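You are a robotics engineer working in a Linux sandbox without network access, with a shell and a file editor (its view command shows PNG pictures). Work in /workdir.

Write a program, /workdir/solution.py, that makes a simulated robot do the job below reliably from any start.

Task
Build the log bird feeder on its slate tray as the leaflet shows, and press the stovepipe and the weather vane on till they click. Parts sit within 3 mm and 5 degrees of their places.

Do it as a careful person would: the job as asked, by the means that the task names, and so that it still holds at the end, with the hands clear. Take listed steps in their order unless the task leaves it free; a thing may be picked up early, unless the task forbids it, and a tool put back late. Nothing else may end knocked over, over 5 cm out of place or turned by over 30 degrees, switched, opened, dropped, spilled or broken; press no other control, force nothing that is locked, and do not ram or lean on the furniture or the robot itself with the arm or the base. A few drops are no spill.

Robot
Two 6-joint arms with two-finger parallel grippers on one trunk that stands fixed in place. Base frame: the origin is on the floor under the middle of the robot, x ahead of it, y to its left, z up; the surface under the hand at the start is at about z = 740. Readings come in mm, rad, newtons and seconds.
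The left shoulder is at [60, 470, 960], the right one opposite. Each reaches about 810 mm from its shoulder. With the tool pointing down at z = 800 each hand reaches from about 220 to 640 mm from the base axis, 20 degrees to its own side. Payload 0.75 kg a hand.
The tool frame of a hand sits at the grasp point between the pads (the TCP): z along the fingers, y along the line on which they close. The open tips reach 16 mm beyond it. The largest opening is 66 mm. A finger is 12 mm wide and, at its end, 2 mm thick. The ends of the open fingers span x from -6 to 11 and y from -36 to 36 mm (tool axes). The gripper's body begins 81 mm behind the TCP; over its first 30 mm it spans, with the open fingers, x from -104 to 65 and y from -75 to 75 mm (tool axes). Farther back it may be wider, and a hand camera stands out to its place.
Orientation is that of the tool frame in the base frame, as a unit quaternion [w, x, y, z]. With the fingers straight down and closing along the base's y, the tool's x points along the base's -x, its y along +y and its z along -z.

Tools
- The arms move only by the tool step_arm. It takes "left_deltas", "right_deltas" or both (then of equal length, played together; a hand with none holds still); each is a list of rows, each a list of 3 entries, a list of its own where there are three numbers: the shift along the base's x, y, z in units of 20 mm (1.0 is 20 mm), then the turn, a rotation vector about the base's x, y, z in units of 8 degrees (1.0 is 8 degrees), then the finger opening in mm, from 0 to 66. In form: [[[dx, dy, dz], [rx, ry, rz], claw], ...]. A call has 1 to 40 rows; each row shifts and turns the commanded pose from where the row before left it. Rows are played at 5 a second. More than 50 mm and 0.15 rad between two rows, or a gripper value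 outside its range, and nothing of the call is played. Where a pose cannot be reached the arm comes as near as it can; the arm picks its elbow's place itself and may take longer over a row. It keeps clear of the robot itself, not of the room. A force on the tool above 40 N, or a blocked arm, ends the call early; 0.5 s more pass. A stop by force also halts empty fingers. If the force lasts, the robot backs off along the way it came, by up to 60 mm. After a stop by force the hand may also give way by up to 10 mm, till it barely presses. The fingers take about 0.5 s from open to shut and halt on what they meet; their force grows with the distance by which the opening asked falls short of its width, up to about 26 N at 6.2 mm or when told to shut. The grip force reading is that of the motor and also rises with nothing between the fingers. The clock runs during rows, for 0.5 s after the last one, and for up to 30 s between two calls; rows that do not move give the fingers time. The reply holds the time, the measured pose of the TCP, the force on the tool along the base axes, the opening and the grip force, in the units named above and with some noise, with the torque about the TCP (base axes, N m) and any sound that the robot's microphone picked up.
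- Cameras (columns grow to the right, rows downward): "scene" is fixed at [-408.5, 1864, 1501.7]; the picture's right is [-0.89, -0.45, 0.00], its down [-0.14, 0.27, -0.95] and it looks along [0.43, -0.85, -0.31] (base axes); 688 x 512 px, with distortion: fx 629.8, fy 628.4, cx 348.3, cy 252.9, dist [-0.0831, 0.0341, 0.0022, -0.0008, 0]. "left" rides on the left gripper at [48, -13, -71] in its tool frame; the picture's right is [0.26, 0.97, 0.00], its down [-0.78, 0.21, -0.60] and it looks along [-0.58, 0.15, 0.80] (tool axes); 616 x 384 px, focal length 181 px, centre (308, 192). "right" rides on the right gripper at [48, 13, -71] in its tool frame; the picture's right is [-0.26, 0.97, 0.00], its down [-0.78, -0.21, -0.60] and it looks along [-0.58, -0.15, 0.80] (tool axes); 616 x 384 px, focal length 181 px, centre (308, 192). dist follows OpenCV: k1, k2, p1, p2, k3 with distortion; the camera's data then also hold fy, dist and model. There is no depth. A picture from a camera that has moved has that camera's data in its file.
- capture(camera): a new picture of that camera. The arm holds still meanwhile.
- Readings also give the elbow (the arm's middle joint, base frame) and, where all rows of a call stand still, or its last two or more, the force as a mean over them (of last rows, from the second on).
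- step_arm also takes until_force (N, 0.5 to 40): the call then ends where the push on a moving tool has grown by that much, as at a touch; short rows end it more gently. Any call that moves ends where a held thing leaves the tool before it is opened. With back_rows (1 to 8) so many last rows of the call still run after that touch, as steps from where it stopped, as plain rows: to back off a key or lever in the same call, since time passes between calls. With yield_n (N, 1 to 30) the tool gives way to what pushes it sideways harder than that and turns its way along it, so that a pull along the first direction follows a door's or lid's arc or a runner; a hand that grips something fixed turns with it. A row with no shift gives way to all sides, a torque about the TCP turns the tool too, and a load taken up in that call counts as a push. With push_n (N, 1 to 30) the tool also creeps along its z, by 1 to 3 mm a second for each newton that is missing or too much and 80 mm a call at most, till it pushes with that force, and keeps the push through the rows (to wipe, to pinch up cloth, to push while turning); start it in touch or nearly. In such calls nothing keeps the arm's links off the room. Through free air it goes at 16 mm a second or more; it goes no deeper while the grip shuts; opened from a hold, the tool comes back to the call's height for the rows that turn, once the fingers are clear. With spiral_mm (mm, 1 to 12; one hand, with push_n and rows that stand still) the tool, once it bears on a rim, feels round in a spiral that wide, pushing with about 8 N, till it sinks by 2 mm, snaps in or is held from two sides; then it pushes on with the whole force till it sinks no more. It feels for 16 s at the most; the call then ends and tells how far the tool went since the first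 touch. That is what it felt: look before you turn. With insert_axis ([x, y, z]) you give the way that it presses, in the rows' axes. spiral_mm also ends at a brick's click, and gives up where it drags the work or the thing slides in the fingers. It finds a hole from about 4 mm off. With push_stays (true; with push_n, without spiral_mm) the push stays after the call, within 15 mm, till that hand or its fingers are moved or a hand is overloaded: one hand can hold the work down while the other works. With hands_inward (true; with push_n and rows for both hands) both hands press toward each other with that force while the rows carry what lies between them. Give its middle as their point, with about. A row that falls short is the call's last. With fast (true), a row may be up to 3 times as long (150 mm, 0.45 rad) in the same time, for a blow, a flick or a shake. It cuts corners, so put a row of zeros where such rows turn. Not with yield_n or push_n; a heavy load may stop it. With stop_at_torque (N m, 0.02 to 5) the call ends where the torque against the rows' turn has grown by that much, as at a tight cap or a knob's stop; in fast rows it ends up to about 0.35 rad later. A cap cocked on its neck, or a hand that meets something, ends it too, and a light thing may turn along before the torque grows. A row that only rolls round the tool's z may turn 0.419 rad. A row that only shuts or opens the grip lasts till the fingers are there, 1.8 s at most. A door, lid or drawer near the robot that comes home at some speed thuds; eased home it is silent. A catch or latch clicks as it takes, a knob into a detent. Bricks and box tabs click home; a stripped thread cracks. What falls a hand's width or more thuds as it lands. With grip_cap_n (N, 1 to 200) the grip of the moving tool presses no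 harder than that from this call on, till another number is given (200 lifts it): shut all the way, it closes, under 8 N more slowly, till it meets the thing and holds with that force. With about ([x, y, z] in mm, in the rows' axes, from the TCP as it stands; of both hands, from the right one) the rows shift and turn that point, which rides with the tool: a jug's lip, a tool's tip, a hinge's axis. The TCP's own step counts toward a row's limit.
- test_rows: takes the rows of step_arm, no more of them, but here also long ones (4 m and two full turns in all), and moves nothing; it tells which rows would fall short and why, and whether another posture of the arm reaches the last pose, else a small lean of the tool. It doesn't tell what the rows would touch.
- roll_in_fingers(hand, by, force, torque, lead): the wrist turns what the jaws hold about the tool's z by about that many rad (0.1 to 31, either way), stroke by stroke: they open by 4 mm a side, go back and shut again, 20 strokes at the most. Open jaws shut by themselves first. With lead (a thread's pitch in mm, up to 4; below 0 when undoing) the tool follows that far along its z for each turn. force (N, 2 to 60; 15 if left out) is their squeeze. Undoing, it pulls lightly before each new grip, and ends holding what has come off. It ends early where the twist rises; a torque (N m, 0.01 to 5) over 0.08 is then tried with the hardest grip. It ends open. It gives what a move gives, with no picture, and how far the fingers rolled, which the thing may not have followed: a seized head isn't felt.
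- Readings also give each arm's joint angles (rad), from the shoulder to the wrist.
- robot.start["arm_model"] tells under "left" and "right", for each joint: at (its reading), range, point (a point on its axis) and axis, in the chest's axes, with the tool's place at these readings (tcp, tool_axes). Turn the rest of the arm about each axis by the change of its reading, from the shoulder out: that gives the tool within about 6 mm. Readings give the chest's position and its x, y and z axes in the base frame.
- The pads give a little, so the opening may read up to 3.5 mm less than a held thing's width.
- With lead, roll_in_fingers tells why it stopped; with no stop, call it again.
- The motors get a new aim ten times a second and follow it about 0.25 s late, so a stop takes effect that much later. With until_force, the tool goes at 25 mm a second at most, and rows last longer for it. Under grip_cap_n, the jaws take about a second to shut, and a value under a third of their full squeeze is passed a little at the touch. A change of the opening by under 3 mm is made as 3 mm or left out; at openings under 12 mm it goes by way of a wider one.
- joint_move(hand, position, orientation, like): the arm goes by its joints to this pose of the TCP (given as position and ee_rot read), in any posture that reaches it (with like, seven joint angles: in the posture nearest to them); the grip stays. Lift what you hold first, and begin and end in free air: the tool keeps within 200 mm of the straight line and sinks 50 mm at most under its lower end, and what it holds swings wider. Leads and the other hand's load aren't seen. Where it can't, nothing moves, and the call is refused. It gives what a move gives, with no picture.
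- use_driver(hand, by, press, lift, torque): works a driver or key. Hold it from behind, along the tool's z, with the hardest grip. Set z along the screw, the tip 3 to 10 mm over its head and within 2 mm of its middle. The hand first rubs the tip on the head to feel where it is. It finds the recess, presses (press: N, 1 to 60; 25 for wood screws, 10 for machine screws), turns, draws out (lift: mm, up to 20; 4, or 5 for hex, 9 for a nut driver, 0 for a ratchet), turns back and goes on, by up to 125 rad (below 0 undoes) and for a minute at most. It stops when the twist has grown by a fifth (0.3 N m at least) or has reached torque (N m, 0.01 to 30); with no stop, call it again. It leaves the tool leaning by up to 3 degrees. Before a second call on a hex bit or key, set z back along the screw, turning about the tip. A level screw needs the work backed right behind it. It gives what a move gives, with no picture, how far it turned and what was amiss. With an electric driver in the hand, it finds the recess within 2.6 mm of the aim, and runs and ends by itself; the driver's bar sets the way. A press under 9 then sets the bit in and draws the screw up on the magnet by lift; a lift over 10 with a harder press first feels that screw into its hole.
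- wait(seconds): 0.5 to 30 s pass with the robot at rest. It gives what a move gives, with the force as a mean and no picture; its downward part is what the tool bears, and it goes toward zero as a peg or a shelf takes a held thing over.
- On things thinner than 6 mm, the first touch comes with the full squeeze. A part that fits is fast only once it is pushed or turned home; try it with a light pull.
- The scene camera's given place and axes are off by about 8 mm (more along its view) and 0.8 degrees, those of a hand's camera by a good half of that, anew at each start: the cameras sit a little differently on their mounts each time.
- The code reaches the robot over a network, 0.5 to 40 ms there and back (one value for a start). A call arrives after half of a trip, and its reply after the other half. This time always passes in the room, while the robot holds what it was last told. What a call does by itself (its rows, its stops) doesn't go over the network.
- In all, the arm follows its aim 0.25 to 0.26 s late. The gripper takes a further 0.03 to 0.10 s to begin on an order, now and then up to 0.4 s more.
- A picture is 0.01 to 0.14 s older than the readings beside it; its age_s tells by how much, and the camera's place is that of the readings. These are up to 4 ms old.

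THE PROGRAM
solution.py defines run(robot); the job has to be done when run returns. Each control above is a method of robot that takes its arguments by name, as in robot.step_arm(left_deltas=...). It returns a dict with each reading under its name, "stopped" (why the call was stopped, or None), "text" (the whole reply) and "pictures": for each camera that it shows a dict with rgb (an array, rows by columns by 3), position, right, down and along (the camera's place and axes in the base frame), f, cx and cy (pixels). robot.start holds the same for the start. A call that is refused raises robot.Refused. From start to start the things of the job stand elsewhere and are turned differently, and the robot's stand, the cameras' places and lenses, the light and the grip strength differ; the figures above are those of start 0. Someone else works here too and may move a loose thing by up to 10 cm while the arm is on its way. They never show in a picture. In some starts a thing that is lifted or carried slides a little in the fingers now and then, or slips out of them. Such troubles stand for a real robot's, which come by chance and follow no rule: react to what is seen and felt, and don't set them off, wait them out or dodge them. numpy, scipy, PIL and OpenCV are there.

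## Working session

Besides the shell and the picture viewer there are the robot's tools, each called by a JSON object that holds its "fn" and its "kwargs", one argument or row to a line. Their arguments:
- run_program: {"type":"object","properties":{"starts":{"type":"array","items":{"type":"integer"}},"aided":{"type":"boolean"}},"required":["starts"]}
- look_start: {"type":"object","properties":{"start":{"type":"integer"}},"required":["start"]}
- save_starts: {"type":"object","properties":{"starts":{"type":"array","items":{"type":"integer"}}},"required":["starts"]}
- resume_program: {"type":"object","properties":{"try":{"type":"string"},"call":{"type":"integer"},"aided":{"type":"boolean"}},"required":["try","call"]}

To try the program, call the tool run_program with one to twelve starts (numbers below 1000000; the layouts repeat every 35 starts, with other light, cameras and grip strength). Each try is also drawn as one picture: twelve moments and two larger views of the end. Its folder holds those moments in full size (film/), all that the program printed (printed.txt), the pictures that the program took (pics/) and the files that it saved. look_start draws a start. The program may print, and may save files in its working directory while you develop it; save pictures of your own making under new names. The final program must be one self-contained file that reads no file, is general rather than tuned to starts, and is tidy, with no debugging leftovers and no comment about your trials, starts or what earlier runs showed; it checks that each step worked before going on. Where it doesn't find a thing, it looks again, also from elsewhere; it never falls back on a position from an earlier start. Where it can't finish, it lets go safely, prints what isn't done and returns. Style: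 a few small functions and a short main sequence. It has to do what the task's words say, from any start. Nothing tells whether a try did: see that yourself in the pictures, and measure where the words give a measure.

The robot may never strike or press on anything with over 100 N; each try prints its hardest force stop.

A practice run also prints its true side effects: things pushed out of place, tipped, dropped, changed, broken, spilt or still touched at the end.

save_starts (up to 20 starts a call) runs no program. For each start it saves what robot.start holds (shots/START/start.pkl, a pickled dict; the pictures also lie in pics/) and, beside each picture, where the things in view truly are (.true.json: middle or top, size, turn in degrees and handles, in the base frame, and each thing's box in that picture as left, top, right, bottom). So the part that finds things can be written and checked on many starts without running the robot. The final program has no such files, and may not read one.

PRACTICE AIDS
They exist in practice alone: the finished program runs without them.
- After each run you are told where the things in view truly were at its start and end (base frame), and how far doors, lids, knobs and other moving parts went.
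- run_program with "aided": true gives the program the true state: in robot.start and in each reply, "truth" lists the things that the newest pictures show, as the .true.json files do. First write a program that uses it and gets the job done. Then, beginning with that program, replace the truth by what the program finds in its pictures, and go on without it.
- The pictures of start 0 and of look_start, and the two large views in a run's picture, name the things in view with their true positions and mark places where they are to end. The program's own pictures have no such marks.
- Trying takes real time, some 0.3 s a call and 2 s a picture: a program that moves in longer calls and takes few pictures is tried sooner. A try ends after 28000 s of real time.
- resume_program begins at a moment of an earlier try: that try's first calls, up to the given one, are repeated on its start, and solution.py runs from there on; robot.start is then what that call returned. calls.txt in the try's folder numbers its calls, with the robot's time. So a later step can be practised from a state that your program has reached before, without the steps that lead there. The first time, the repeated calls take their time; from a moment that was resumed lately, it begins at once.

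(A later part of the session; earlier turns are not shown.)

```bash
cd /workdir && cmp solution.py dev/final_d.py && echo same && cat runs/065_start7151/printed.txt && sed -n 84,175p runs/065_start7151/calls.txt | cut -c1-160
```

```text
same
Stopped, because no perch was found within reach. Not done: perch, long log, long log, short log, short log, long log, long log, short log, short log, long log, long log, short log, short log, green gable, red gable, roof, pipe, vane.
84 218.2 s capture
85 221.5 s step_arm
86 221.5 s capture
87 226.5 s step_arm
88 226.6 s capture
89 229.2 s step_arm
90 231.1 s step_arm
91 241.1 s step_arm
92 244.2 s step_arm
93 244.3 s capture
94 247.1 s step_arm
95 248.0 s step_arm
96 249.0 s step_arm
97 249.9 s step_arm
98 251.3 s step_arm
99 252.2 s step_arm
100 253.2 s step_arm
101 254.3 s step_arm
102 255.8 s step_arm
103 258.2 s step_arm
104 260.0 s step_arm
105 270.0 s step_arm
106 272.9 s step_arm
107 273.0 s capture
108 276.1 s step_arm
109 277.8 s step_arm
110 281.6 s step_arm
111 281.6 s capture
112 285.1 s step_arm
113 285.1 s capture
114 289.0 s step_arm
115 289.1 s capture
116 293.6 s step_arm
117 293.7 s capture
118 304.0 s step_arm
119 304.1 s capture
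120 307.0 s step_arm
121 308.0 s step_arm
122 308.9 s step_arm
123 309.9 s step_arm
124 311.4 s step_arm
125 313.4 s step_arm
126 313.4 s capture
127 318.9 s step_arm
128 319.0 s capture
129 322.0 s step_arm
130 324.4 s step_arm
131 326.9 s step_arm
132 337.0 s step_arm
133 337.1 s capture
134 340.2 s step_arm
135 341.9 s step_arm
136 345.4 s step_arm
137 345.5 s capture
138 348.5 s step_arm
139 349.4 s step_arm
140 350.4 s step_arm
141 351.3 s step_arm
142 352.9 s step_arm
143 353.8 s step_arm
144 354.8 s step_arm
145 355.7 s step_arm
146 357.2 s step_arm
147 359.6 s step_arm
148 361.4 s step_arm
149 371.2 s step_arm
150 373.7 s step_arm
151 373.8 s capture
152 377.1 s step_arm
153 378.8 s step_arm
154 384.9 s step_arm
155 385.0 s capture
156 388.5 s step_arm
157 388.6 s capture
158 392.4 s step_arm
159 392.5 s capture
160 397.0 s step_arm
161 397.0 s capture
162 402.1 s step_arm
163 402.2 s capture
164 405.5 s step_arm
165 405.6 s capture
166 409.5 s step_arm
167 409.6 s capture
168 412.5 s step_arm
169 412.6 s capture
170 415.7 s step_arm
171 415.7 s capture
172 418.9 s step_arm
173 418.9 s capture
174 422.9 s step_arm
175 425.3 s step_arm
```

```bash
cd /workdir && cat dev/raw.py && python dev/raw.py 065_start7151 110 135
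```

```text
import sys,glob,cv2,numpy as np,os
run=sys.argv[1];a,b=int(sys.argv[2]),int(sys.argv[3])
fs=sorted([f for f in glob.glob(f'/workdir/runs/{run}/pics/*.png') if a<=int(os.path.basename(f).split('_')[0])<=b],key=lambda f:int(os.path.basename(f).split('_')[0]))
ims=[]
for f in fs:
    im=np.ascontiguousarray(np.clip(cv2.imread(f)[0:290,128:488][::-1,::-1]*1.3,0,255).astype(np.uint8));cv2.putText(im,os.path.basename(f)[:-4],(5,18),0,.55,(0,255,255),1,cv2.LINE_AA);ims.append(im)
c=4
while len(ims)%c: ims.append(ims[0]*0)
cv2.imwrite('/tmp/a.png',np.vstack([np.hstack(ims[i:i+c]) for i in range(0,len(ims),c)]));print(len(fs))
4
```

```bash
cd /workdir && python dev/raw.py 065_start7151 110 184 && ls runs/065_start7151/pics | tr '\n' ' '
```

```text
14
000_left.json 000_left.png 000_right.json 000_right.png 000_scene.json 000_scene.png 006_left.json 006_left.png 009_left.json 009_left.png 012_left.json 012_left.png 015_left.json 015_left.png 017_left.json 017_left.png 021_left.json 021_left.png 024_left.json 024_left.png 028_right.json 028_right.png 031_right.json 031_right.png 034_right.json 034_right.png 037_right.json 037_right.png 039_right.json 039_right.png 043_right.json 043_right.png 046_right.json 046_right.png 050_left.json 050_left.png 053_left.json 053_left.png 055_left.json 055_left.png 058_left.json 058_left.png 060_left.json 060_left.png 063_left.json 063_left.png 065_left.json 065_left.png 068_left.json 068_left.png 072_right.json 072_right.png 074_right.json 074_right.png 077_right.json 077_right.png 079_right.json 079_right.png 081_right.json 081_right.png 084_right.json 084_right.png 087_right.json 087_right.png 092_right.json 092_right.png 095_right.json 095_right.png 102_right.json 102_right.png 108_right.json 108_right.png 110_right.json 110_right.png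 112_right.json 112_right.png 119_right.json 119_right.png 135_right.json 135_right.png 139_right.json 139_right.png 141_right.json 141_right.png 144_right.json 144_right.png 146_right.json 146_right.png 148_right.json 148_right.png 156_right.json 156_right.png 158_right.json 158_right.png 164_right.json 164_right.png 169_right.json 169_right.png 184_right.json 184_right.png 189_right.json 189_right.png 191_right.json 191_right.png 193_right.json 193_right.png 195_right.json 195_right.png 197_right.json 197_right.png 200_right.json 200_right.png 202_right.json 202_right.png 204_right.json 204_right.png 206_right.json 206_right.png 208_right.json 208_right.png 211_left.json 211_left.png 214_left.json 214_left.png 216_left.json 216_left.png 218_left.json 218_left.png 220_left.json 220_left.png 222_left.json 222_left.png 224_left.json 224_left.png 226_left.json 226_left.png 229_left.json 229_left.png 231_left.json 231_left.png 233_left.json 233_left.png 235_left.json 235_left.png 237_left.json 237_left.png 239_left.json 239_left.png 241_left.json 241_left.png 244_left.json 244_left.png 248_right.json 248_right.png 250_right.json 250_right.png 252_right.json 252_right.png 255_right.json 255_right.png 257_right.json 257_right.png 259_right.json 259_right.png 261_right.json 261_right.png 277_right.json 277_right.png 279_right.json 279_right.png 281_right.json 281_right.png 283_right.json 283_right.png 285_right.json 285_right.png 288_right.json 288_right.png 290_right.json 290_right.png 292_right.json 292_right.png 294_right.json 294_right.png 296_right.json 296_right.png 299_left.json 299_left.png 301_left.json 301_left.png 303_left.json 303_left.png 306_left.json 306_left.png 308_left.json 308_left.png 310_left.json 310_left.png 312_left.json 312_left.png 314_left.json 314_left.png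 316_left.json 316_left.png 318_left.json 318_left.png 321_left.json 321_left.png 323_left.json 323_left.png 325_left.json 325_left.png 327_left.json 327_left.png 329_left.json 329_left.png 331_left.json 331_left.png 335_right.json 335_right.png 338_right.json 338_right.png 340_right.json 340_right.png 342_right.json 342_right.png 344_right.json 344_right.png 346_right.json 346_right.png 348_right.json 348_right.png 350_right.json 350_right.png 352_right.json 352_right.png 355_right.json 355_right.png 357_right.json 357_right.png 359_right.json 359_right.png 362_left.json 362_left.png 364_left.json 364_left.png 366_left.json 366_left.png 368_left.json 368_left.png 370_left.json 370_left.png 372_left.json 372_left.png 374_left.json 374_left.png 377_left.json 377_left.png 381_left.json 381_left.png 383_left.json 383_left.png 386_right.json 386_right.png 388_right.json 388_right.png 391_right.json 391_right.png 393_right.json 393_right.png 395_right.json 395_right.png 397_right.json 397_right.png 399_right.json 399_right.png 401_right.json 401_right.png 403_right.json 403_right.png 405_right.json 405_right.png 408_left.json 408_left.png 410_left.json 410_left.png 412_left.json 412_left.png 415_left.json 415_left.png 417_left.json 417_left.png 419_left.json 419_left.png 421_left.json 421_left.png 423_left.json 423_left.png 425_left.json 425_left.png 427_left.json 427_left.png 429_left.json 429_left.png 431_left.json 431_left.png 436_right.json 436_right.png 438_right.json 438_right.png 440_right.json 440_right.png 442_right.json 442_right.png 444_right.json 444_right.png 446_right.json 446_right.png 448_right.json 448_right.png 450_right.json 450_right.png 452_right.json 452_right.png 454_right.json 454_right.png 456_right.json 456_right.png 459_right.json 459_right.png 461_right.json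 461_right.png 463_right.json 463_right.png 465_right.json 465_right.png 467_right.json 467_right.png 470_left.json 470_left.png 472_left.json 472_left.png 474_left.json 474_left.png 476_left.json 476_left.png 478_left.json 478_left.png 480_left.json 480_left.png 483_left.json 483_left.png 487_left.json 487_left.png 489_left.json 489_left.png 491_left.json 491_left.png 493_left.json 493_left.png 495_left.json 495_left.png 497_left.json 497_left.png 499_left.json 499_left.png 501_left.json 501_left.png 503_left.json 503_left.png 505_left.json 505_left.png 507_left.json 507_left.png 510_left.json 510_left.png 513_right.json 513_right.png 515_right.json 515_right.png 517_right.json 517_right.png 519_right.json 519_right.png 521_right.json 521_right.png 523_right.json 523_right.png 525_right.json 525_right.png 527_right.json 527_right.png 529_right.json 529_right.png 531_right.json 531_right.png 533_right.json 533_right.png 535_right.json 535_right.png 539_left.json 539_left.png 541_left.json 541_left.png 543_left.json 543_left.png 545_left.json 545_left.png 547_left.json 547_left.png 549_left.json 549_left.png 551_left.json 551_left.png 553_left.json 553_left.png 555_left.json 555_left.png 557_left.json 557_left.png 559_left.json 559_left.png 561_left.json 561_left.png 563_left.json 563_left.png 566_left.json 566_left.png 568_left.json 568_left.png 570_left.json 570_left.png 573_right.json 573_right.png 575_right.json 575_right.png 577_right.json 577_right.png 579_right.json 579_right.png 581_right.json 581_right.png 583_right.json 583_right.png 
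```

View /tmp/a.png

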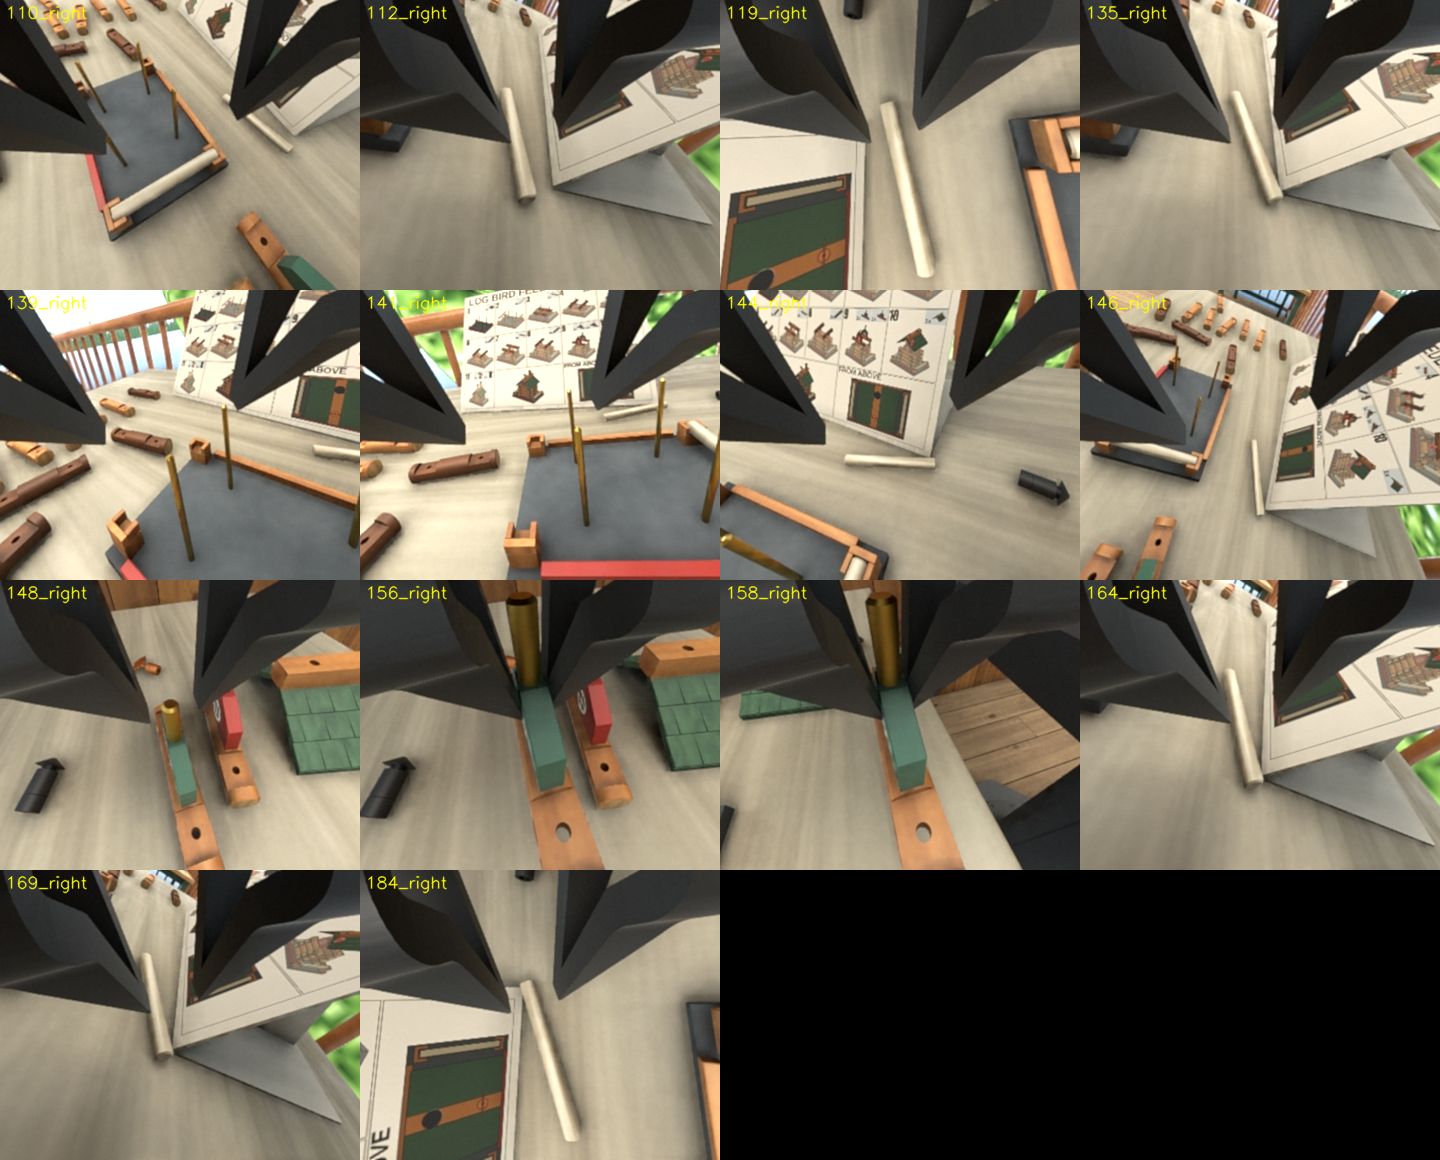

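```bash
cd /workdir && cat dev/src/50_plan.py
```

```text
# ---------------------------------------------------------------- choosing grasps and routes

WIDTH = {'perch': 12, 'long log': 23.6, 'short log': 23.6, 'red gable': 11.8, 'green gable': 11.8, 'roof': 24, 'pipe': 18,
         'vane': 16}
PITCHES = 0, 12, -12, 22, -22, 30, -30, 37, -37, 43, -43, 49, -49
SLANTS = [side * pitch for pitch in (36, 42, 52, 60, 70, 85, 100, 115, 130, 138) for side in (1, -1)]
ON_SIDE, ON_END = ([spin(axis, angle) for angle in both(90)] for axis in (X, Y))
HOVER, HANDOVER, EMPTY, NOTCH = 22, 4.0, 5, 12


def opening_for(name):
    return round(WIDTH[name] + 12)


def pinch(point, yaw, roll, pitch, beyond):
    """The tool pose that pinches a point of a part, with the fingertips somewhat beyond it."""
    rotation = spin(Z, yaw) @ spin(X, roll) @ spin(Y, pitch) @ DOWNWARD
    return pose(point - rotation @ (TIPS - beyond * Z), rotation)


def roomy(points):
    """Whether points in the tool's frame keep their distance from the camera and the gripper's body."""
    return norm(points - (48, 0, -71), axis=1).min() > 38 and points[:, 2].min() > -66


def socket_grasps(name):
    """Pinches of the pipe's or the vane's socket, each with its cost."""
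    for yaw, skew, roll, pitch in product((0, 180), (0, 16, -16, 30, -30, 40, -40), (0, 20, -20, 35, -35), SLANTS):
        cost = abs(skew) / 20 + abs(roll) / 5 + (abs(pitch) - 35) / 15 + 6 * (abs(pitch) < 50)
        yield pinch((0, 0, 11), yaw + skew + 90 * (name == 'vane'), roll, pitch, 5.5 - abs(skew) / 16), cost
    for yaw, skew, pitch in product((0, 180) * (name == 'vane'), (0, 16, -16), PITCHES):
        yield pinch((0, 0, 10.5), yaw + skew, 0, pitch, 5), abs(skew) / 40 + (pitch / 45) ** 2


def beam_grasps(name):
    """Pinches across a long part, each with its cost; the last ones serve to set a fallen part upright."""
    height, beyond = {'perch': (-2, 2), 'roof': (-10, 3)}.get(name, (42, 10) if 'gable' in name else (-3, 4))
    spans, skews, rolls = (0, 10, -10), (0,) if name == 'roof' else (0, 15, -15), (0, 10, -10)
    if 'log' in name or name == 'perch':
        spans, skews, rolls = spans + (20, -20, 50, -50), skews + (28, -28), (0, 12, -12, 24, -24, 36, -36)
    if name == 'perch':
        spans, rolls = spans + (35, -35), rolls + (30, -30)
    for span, yaw, skew, roll, pitch in product(spans, (0, 180), skews, rolls, PITCHES):
        cost = abs(span) / 12 + abs(skew) / 5 + abs(roll) / 6 + (pitch / 45) ** 2
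        if cost < (13 if name == 'perch' else 9.5):
            tool = pinch((span, 0, height + abs(roll) / 10), yaw + skew, roll, pitch, beyond)
            yield tool, cost
            yield from ((pose(rotation=side) @ tool, cost + 7) for side in ON_SIDE * ('log' in name))
    for yaw, pitch in product((0, 180), (0, 12, -12, 22, -22, 37, -37, 43, -43, 49, -49, 55, -55)):
        for span, roll, beyond in product((0, 12, -12, 50, -50) * ('log' in name), (0, 45, -45, 90, -90), (4, -1)):
            yield pinch((span, 0, 0), yaw, roll, pitch, beyond), 6.2 - abs(pitch) / 200 + abs(span) / 25 - beyond / 3
        for slant in (pitch, pitch + 95, pitch - 95) * ('gable' in name):
            yield pinch((0, 0, 26), yaw + 90, 0, slant, 4), 4.5 + abs(slant) / 200


@cache
def grasps(name):
    """The tool poses in a part's frame that hold it, and how much each is to be avoided."""
    options = [(tool, cost) for tool, cost in (socket_grasps if name in PRESSED else beam_grasps)(name)
               if roomy(moved(inv(tool), SHAPES[name].filling))]
    return tuple(np.array(column) for column in zip(*sorted(options, key=itemgetter(1))))


def pressings(name):
    """The tool poses in a part's frame in which the fingertips bear on it from above, on either side of its axis."""
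    height, yaws = (40, range(0, 360, 20)) if name == 'pipe' else (17.7, (0, 180))
    return np.array([pinch((0, 0, height), yaw, 0, pitch, 0) @ pose((4 * np.sign(pitch), 0, 0))
                     for pitch, yaw in product(PITCHES, yaws)])


def likenesses(name, place):
    """The poses in which a part looks the same as in its place."""
    yaws = range(0, 360, 15) if name == 'pipe' else (0, 180) if name in REVERSIBLE else (0,)
    rolls = (0, 12, -12, 24, -24, 36, -36) if name == 'perch' else (0,)
    return np.array([place @ pose(rotation=spin(Z, yaw) @ spin(X, roll)) for yaw, roll in product(yaws, rolls)])


def standoff(tools):
    """Where the hand stops for a last look before it takes a part."""
    return raised(tools @ pose((0, 0, -45)), 15)


def effort(arm, relief, opening, tools, approaches, allowed=2.0):
    """How awkward it is to bring the hand to each pose from its approach; infinite where it cannot be done."""
    cost = np.where(tools[..., 2, 2] < -0.3, 3 * np.maximum(arm.strain(tools), arm.strain(approaches)), np.inf)
    possible, (points, margins) = np.isfinite(cost), hand_points(opening)
    tight, wide = (relief.dip(tools[possible], points, margins + more).clip(0) for more in (0, 1))
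    tight = np.maximum(tight, relief.dip(approaches[possible], points, margins))
    cost[possible] += np.where(tight > allowed, np.inf, 0.15 * tight + 0.05 * wide.clip(0, 25))
    return cost


class Route:
    """The ways of getting a kind of part into its place, at once or by way of free spots on the table."""

    def __init__(self, site, name, place, slide, relief):
        self.site, self.name, self.slide, self.relief = site, name, slide, relief
        self.places = likenesses(name, place)
        self.allowed = 16 if 'log' in name and slide > 40 else 2
        self.grasps, self.costs = grasps(name)
        self.rests = [resting(name, way) for way in RESTS[name] + (ON_END + ON_SIDE) * ('log' in name)]

    def staleness(self, arm):
        """For each grasp, an extra cost that grows each time its like is tried in the same step."""
        axes = [abs(grasp[:3, 2]) for name, hand, grasp in self.site.tried if (name, hand) == (self.name, arm)]
        return 0.6 * np.sum(abs(self.grasps[:, :3, 2]) @ np.reshape(axes, (-1, 3)).T > 0.99, axis=1)

    def placing(self, arm, held, leeway=0):
        """The effort of placing, for each likeness of the place and each of these grasps."""
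        tools = self.site.tray.frame @ self.places[:, None] @ held
        costs = effort(arm, self.relief, opening_for(self.name), tools, raised(tools, self.slide + HOVER), self.allowed + leeway)
        if self.name in PRESSED:  # a camera that is nearly level with the pin cannot tell how far off it is
            costs += (55 - (tools @ arm.mount)[..., 2, 3] + (self.site.tray.frame @ self.places[0])[2, 3]).clip(0) / 3
        return costs + 4 * abs(tools[..., 2, 1]) * (self.name == 'perch')  # its flats should go in upright

    def taking(self, arm, relief, frames, held, allowed=2):
        tools = frames[..., None, :, :] @ held
        return effort(arm, relief, opening_for(self.name), tools, standoff(tools), allowed)

    @cached_property
    def finish(self):
        """For each arm and grasp, the cost of placing with it; crooked grasps will not do."""
        result, square = {}, self.costs < 4
        for arm in self.site.arms:
            result[arm] = np.full(len(self.costs), np.inf)
            result[arm][square] = self.placing(arm, self.grasps[square]).min(axis=0) + (self.costs + self.staleness(arm))[square]
        return result

    @cached_property
    def spots(self):
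        """Free places on the table where the part could be set down."""
        random, middle = np.random.default_rng([len(self.site.built), self.site.attempt]), self.site.tray.frame[1, 3]
        draws = random.uniform((270, middle - 400, 0, 1 - len(self.rests)), (650, middle + 400, 360, len(self.rests)), (8000, 4))
        spots = np.array([pose((x, y, 0), spin(Z, yaw)) @ self.rests[max(int(way), 0)] for x, y, yaw, way in draws])
        return spots[self.relief.free(spots, self.name) & self.site.on_table(spots, self.name, 35)][:600]

    @cached_property
    def onward(self):
        """For each spot, the cost of getting the part from there into its place."""
        tables, cost = {}, np.full(len(self.spots), np.inf)
        handy = np.hstack([np.flatnonzero((rest @ self.grasps)[:, 2, 2] < -0.5)[:60] for rest in self.rests])
        for arm, finish in self.finish.items():
            chosen = np.union1d(np.argsort(finish + self.costs)[:24], handy)
            tables[arm] = chosen, self.taking(arm, self.relief, self.spots, self.grasps[chosen])
        for _ in range(3):
            for arm, (chosen, table) in tables.items():
                rest = np.minimum(self.finish[arm][chosen], (table + cost[:, None]).min(axis=0) + HANDOVER)
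                cost = np.minimum(cost, (table + self.costs[chosen] + rest).min(axis=1))
        return cost

    def staging(self, arm, held, allowed=2):
        """The cost of going on by way of each spot, for each of these grasps; a part that stands tall may fall."""
        tallness = (self.spots[:, 2, 3] - self.rests[0][2, 3]).clip(0) / 8
        rest = self.onward.clip(0, 100) + tallness + HANDOVER
        return self.taking(arm, self.relief, self.spots, held, allowed) + rest[:, None]

    def start(self, parts, direct=True, ignored=()):
        """The best first move with one of the parts, as (part, arm, grasp), or None."""
        picks = {}
        for part in parts:
            relief = Relief(self.site.besides(part, *ignored))
            for arm in self.site.arms:
                picks[part, arm] = self.taking(arm, relief, part.frame, self.grasps) + self.costs + self.staleness(arm)
        totals = {key: costs + (self.finish[key[1]] if direct else np.inf) for key, costs in picks.items()}
        if min(total.min() for total in totals.values()) > HANDOVER + 3:
            for key in sorted(picks, key=lambda key: picks[key].min())[:4]:
                chosen = np.argsort(picks[key])[:40]
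                staged = picks[key][chosen] + self.staging(key[1], self.grasps[chosen]).min(axis=0)
                totals[key][chosen] = np.minimum(totals[key][chosen], staged)
        best = min(totals, key=lambda key: totals[key].min())
        dbg('  start', self.name, best[0].heart, best[1].side, 'cost %.1f' % totals[best].min(), 'grasp %.1f' % self.costs[totals[best].argmin()], 'direct' if np.isclose(totals[best].min(), (picks[best] + self.finish[best[1]])[totals[best].argmin()]) else 'staged')
        return (*best, self.grasps[totals[best].argmin()]) if totals[best].min() < 100 else None

    def place(self, arm):
        """The pose on the tray in which the held part can go into its place, or None."""
        held = inv(arm.load.frame)
        costs = self.placing(arm, held[None], leeway=3)[:, 0]
        askew = self.name in PINNED and (abs(held[1, 1]) < 0.85 or abs(moved(held, TIPS)[0]) > 32)
        awkward = self.name in PRESSED and costs.min() > HANDOVER and costs.min() > self.staging(arm, held[None]).min()
        return None if askew or awkward or np.isinf(costs.min()) else self.places[costs.argmin()]

    def spot(self, arm, apart):
        """The best spot to set the held part down on, perhaps well apart from the other things, or None."""
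        hearts = np.array([thing.heart for thing in self.site.besides()])
        crowding = 0.2 * apart * (160 - norm(self.spots[:, None, :2, 3] - hearts[:, :2], axis=2).min(axis=1)).clip(0)
        for allowed in (2, 12, 60):
            costs = self.staging(arm, inv(arm.load.frame)[None], allowed)[:, 0] + crowding
            if costs.min() < (100 if allowed == 2 else np.inf):
                return self.spots[costs.argmin()]
        return None


def route_for(site, name, *gone):
    """The route of a part: to the next place if its kind is due, else to the last place of its kind."""
    steps = site.steps
    index = 0 if steps[0][0] == name else max(index for index, step in enumerate(steps) if step[0] == name)
    coming = [Thing(kind, site.tray.frame @ place) for kind, place, _ in steps[:index]]
    return Route(site, *steps[index], Relief(site.besides(*gone) + coming))


def misplaced(site, part):
    """Whether a loose part lies on the tray, or where the growing feeder will make it hard to take."""
    if part.name == 'leaflet' or norm((part.heart - site.tray.heart)[:2]) > 260:
        return False
    last = max(index for index, step in enumerate(STEPS) if step[0] == part.name)
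    feeder = [Thing(kind, site.tray.frame @ place) for kind, place, _ in STEPS[:last]]
    fixed, (held, costs) = [thing for thing in site.besides() if thing.name in ('tray', 'leaflet')], grasps(part.name)
    tools = part.frame @ held
    now, later = (min((effort(arm, relief, opening_for(part.name), tools, standoff(tools)) + costs).min() for arm in site.arms)
                  for relief in (Relief(fixed + site.built), Relief(fixed + feeder)))
    return site.tray.holds(part.heart, 8) or later >= max(now + 3, 9)


def hindrances(site, parts):
    """The loose things that are in the way of the hand that would take one of the parts, the worst first."""
    others = [thing for thing in site.loose if thing.name != 'leaflet' and thing not in parts]
    if not (move := route_for(site, parts[0].name).start(parts, ignored=others)):
        return []
    tool = move[0].frame @ move[2]
    tools, (points, margins) = np.array([tool, standoff(tool)]), hand_points(opening_for(parts[0].name))
    return sorted(others, key=lambda other: -Relief([other]).dip(tools, points, margins).max())[:3]


def on_side(log):
    return abs(log.frame[2, 2]) < 0.8


def tow(site, log):
    """How to steer a log nearer by one of its notches, as (arm, tool pose over the notch in its frame, shift), or None.

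    The fingertips go into an upper notch, or into a far one where the log lies on its side.
    """
    relief, options = Relief(site.besides(log)), []
    leans = np.array([pinch((0, 0, 0), *angles, 0) for angles in product(range(0, 360, 5), range(-45, 46, 6), range(-52, 53, 4))])
    for arm, end in product(site.arms, (1, -1)):
        ahead, across, _ = end * spin(Z, heading(log.frame)).T
        outward = across * np.sign(across @ (log.heart - shoulder(arm.side)))
        notch = log.heart + (log.shape.high[0] - 22) * ahead + 11 * on_side(log) * outward + 9 * Z
        tools = shifted(leans, notch)
        costs = effort(arm, relief, 0, tools, standoff(tools)) + 3 * leans[:, 2, 2]
        tools, costs = tools[np.argsort(costs)[:120]], np.sort(costs)[:120]
        for swerve, length in product((0, 18, -18, 35, -35), (25, 40, 70, 100)):
            shift = length * spin(Z, swerve) @ ahead
            before, after = norm(np.array([notch, notch + shift]) - shoulder(arm.side), axis=1)
            trailing = pose(notch + shift, spin(Z, swerve * length / 150)) @ pose(-notch) @ log.frame
            track = between(log.frame, trailing, 35)
            if after < before - 10 and relief.free(track, log.name).all() and site.on_table(track, log.name, 0)[-1]:
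                way = np.array([shifted(tools, share * shift) for share in (0.25, 0.5, 0.75, 1)])
                totals = costs + effort(arm, relief, 0, way, raised(way, 50)).max(axis=0) + after / 10
                options.append((totals.min(), arm, inv(log.frame) @ raised(tools[totals.argmin()], 8), shift))
    best = min(options, key=merit, default=(np.inf,))
    return best[1:] if np.isfinite(best[0]) else None
```

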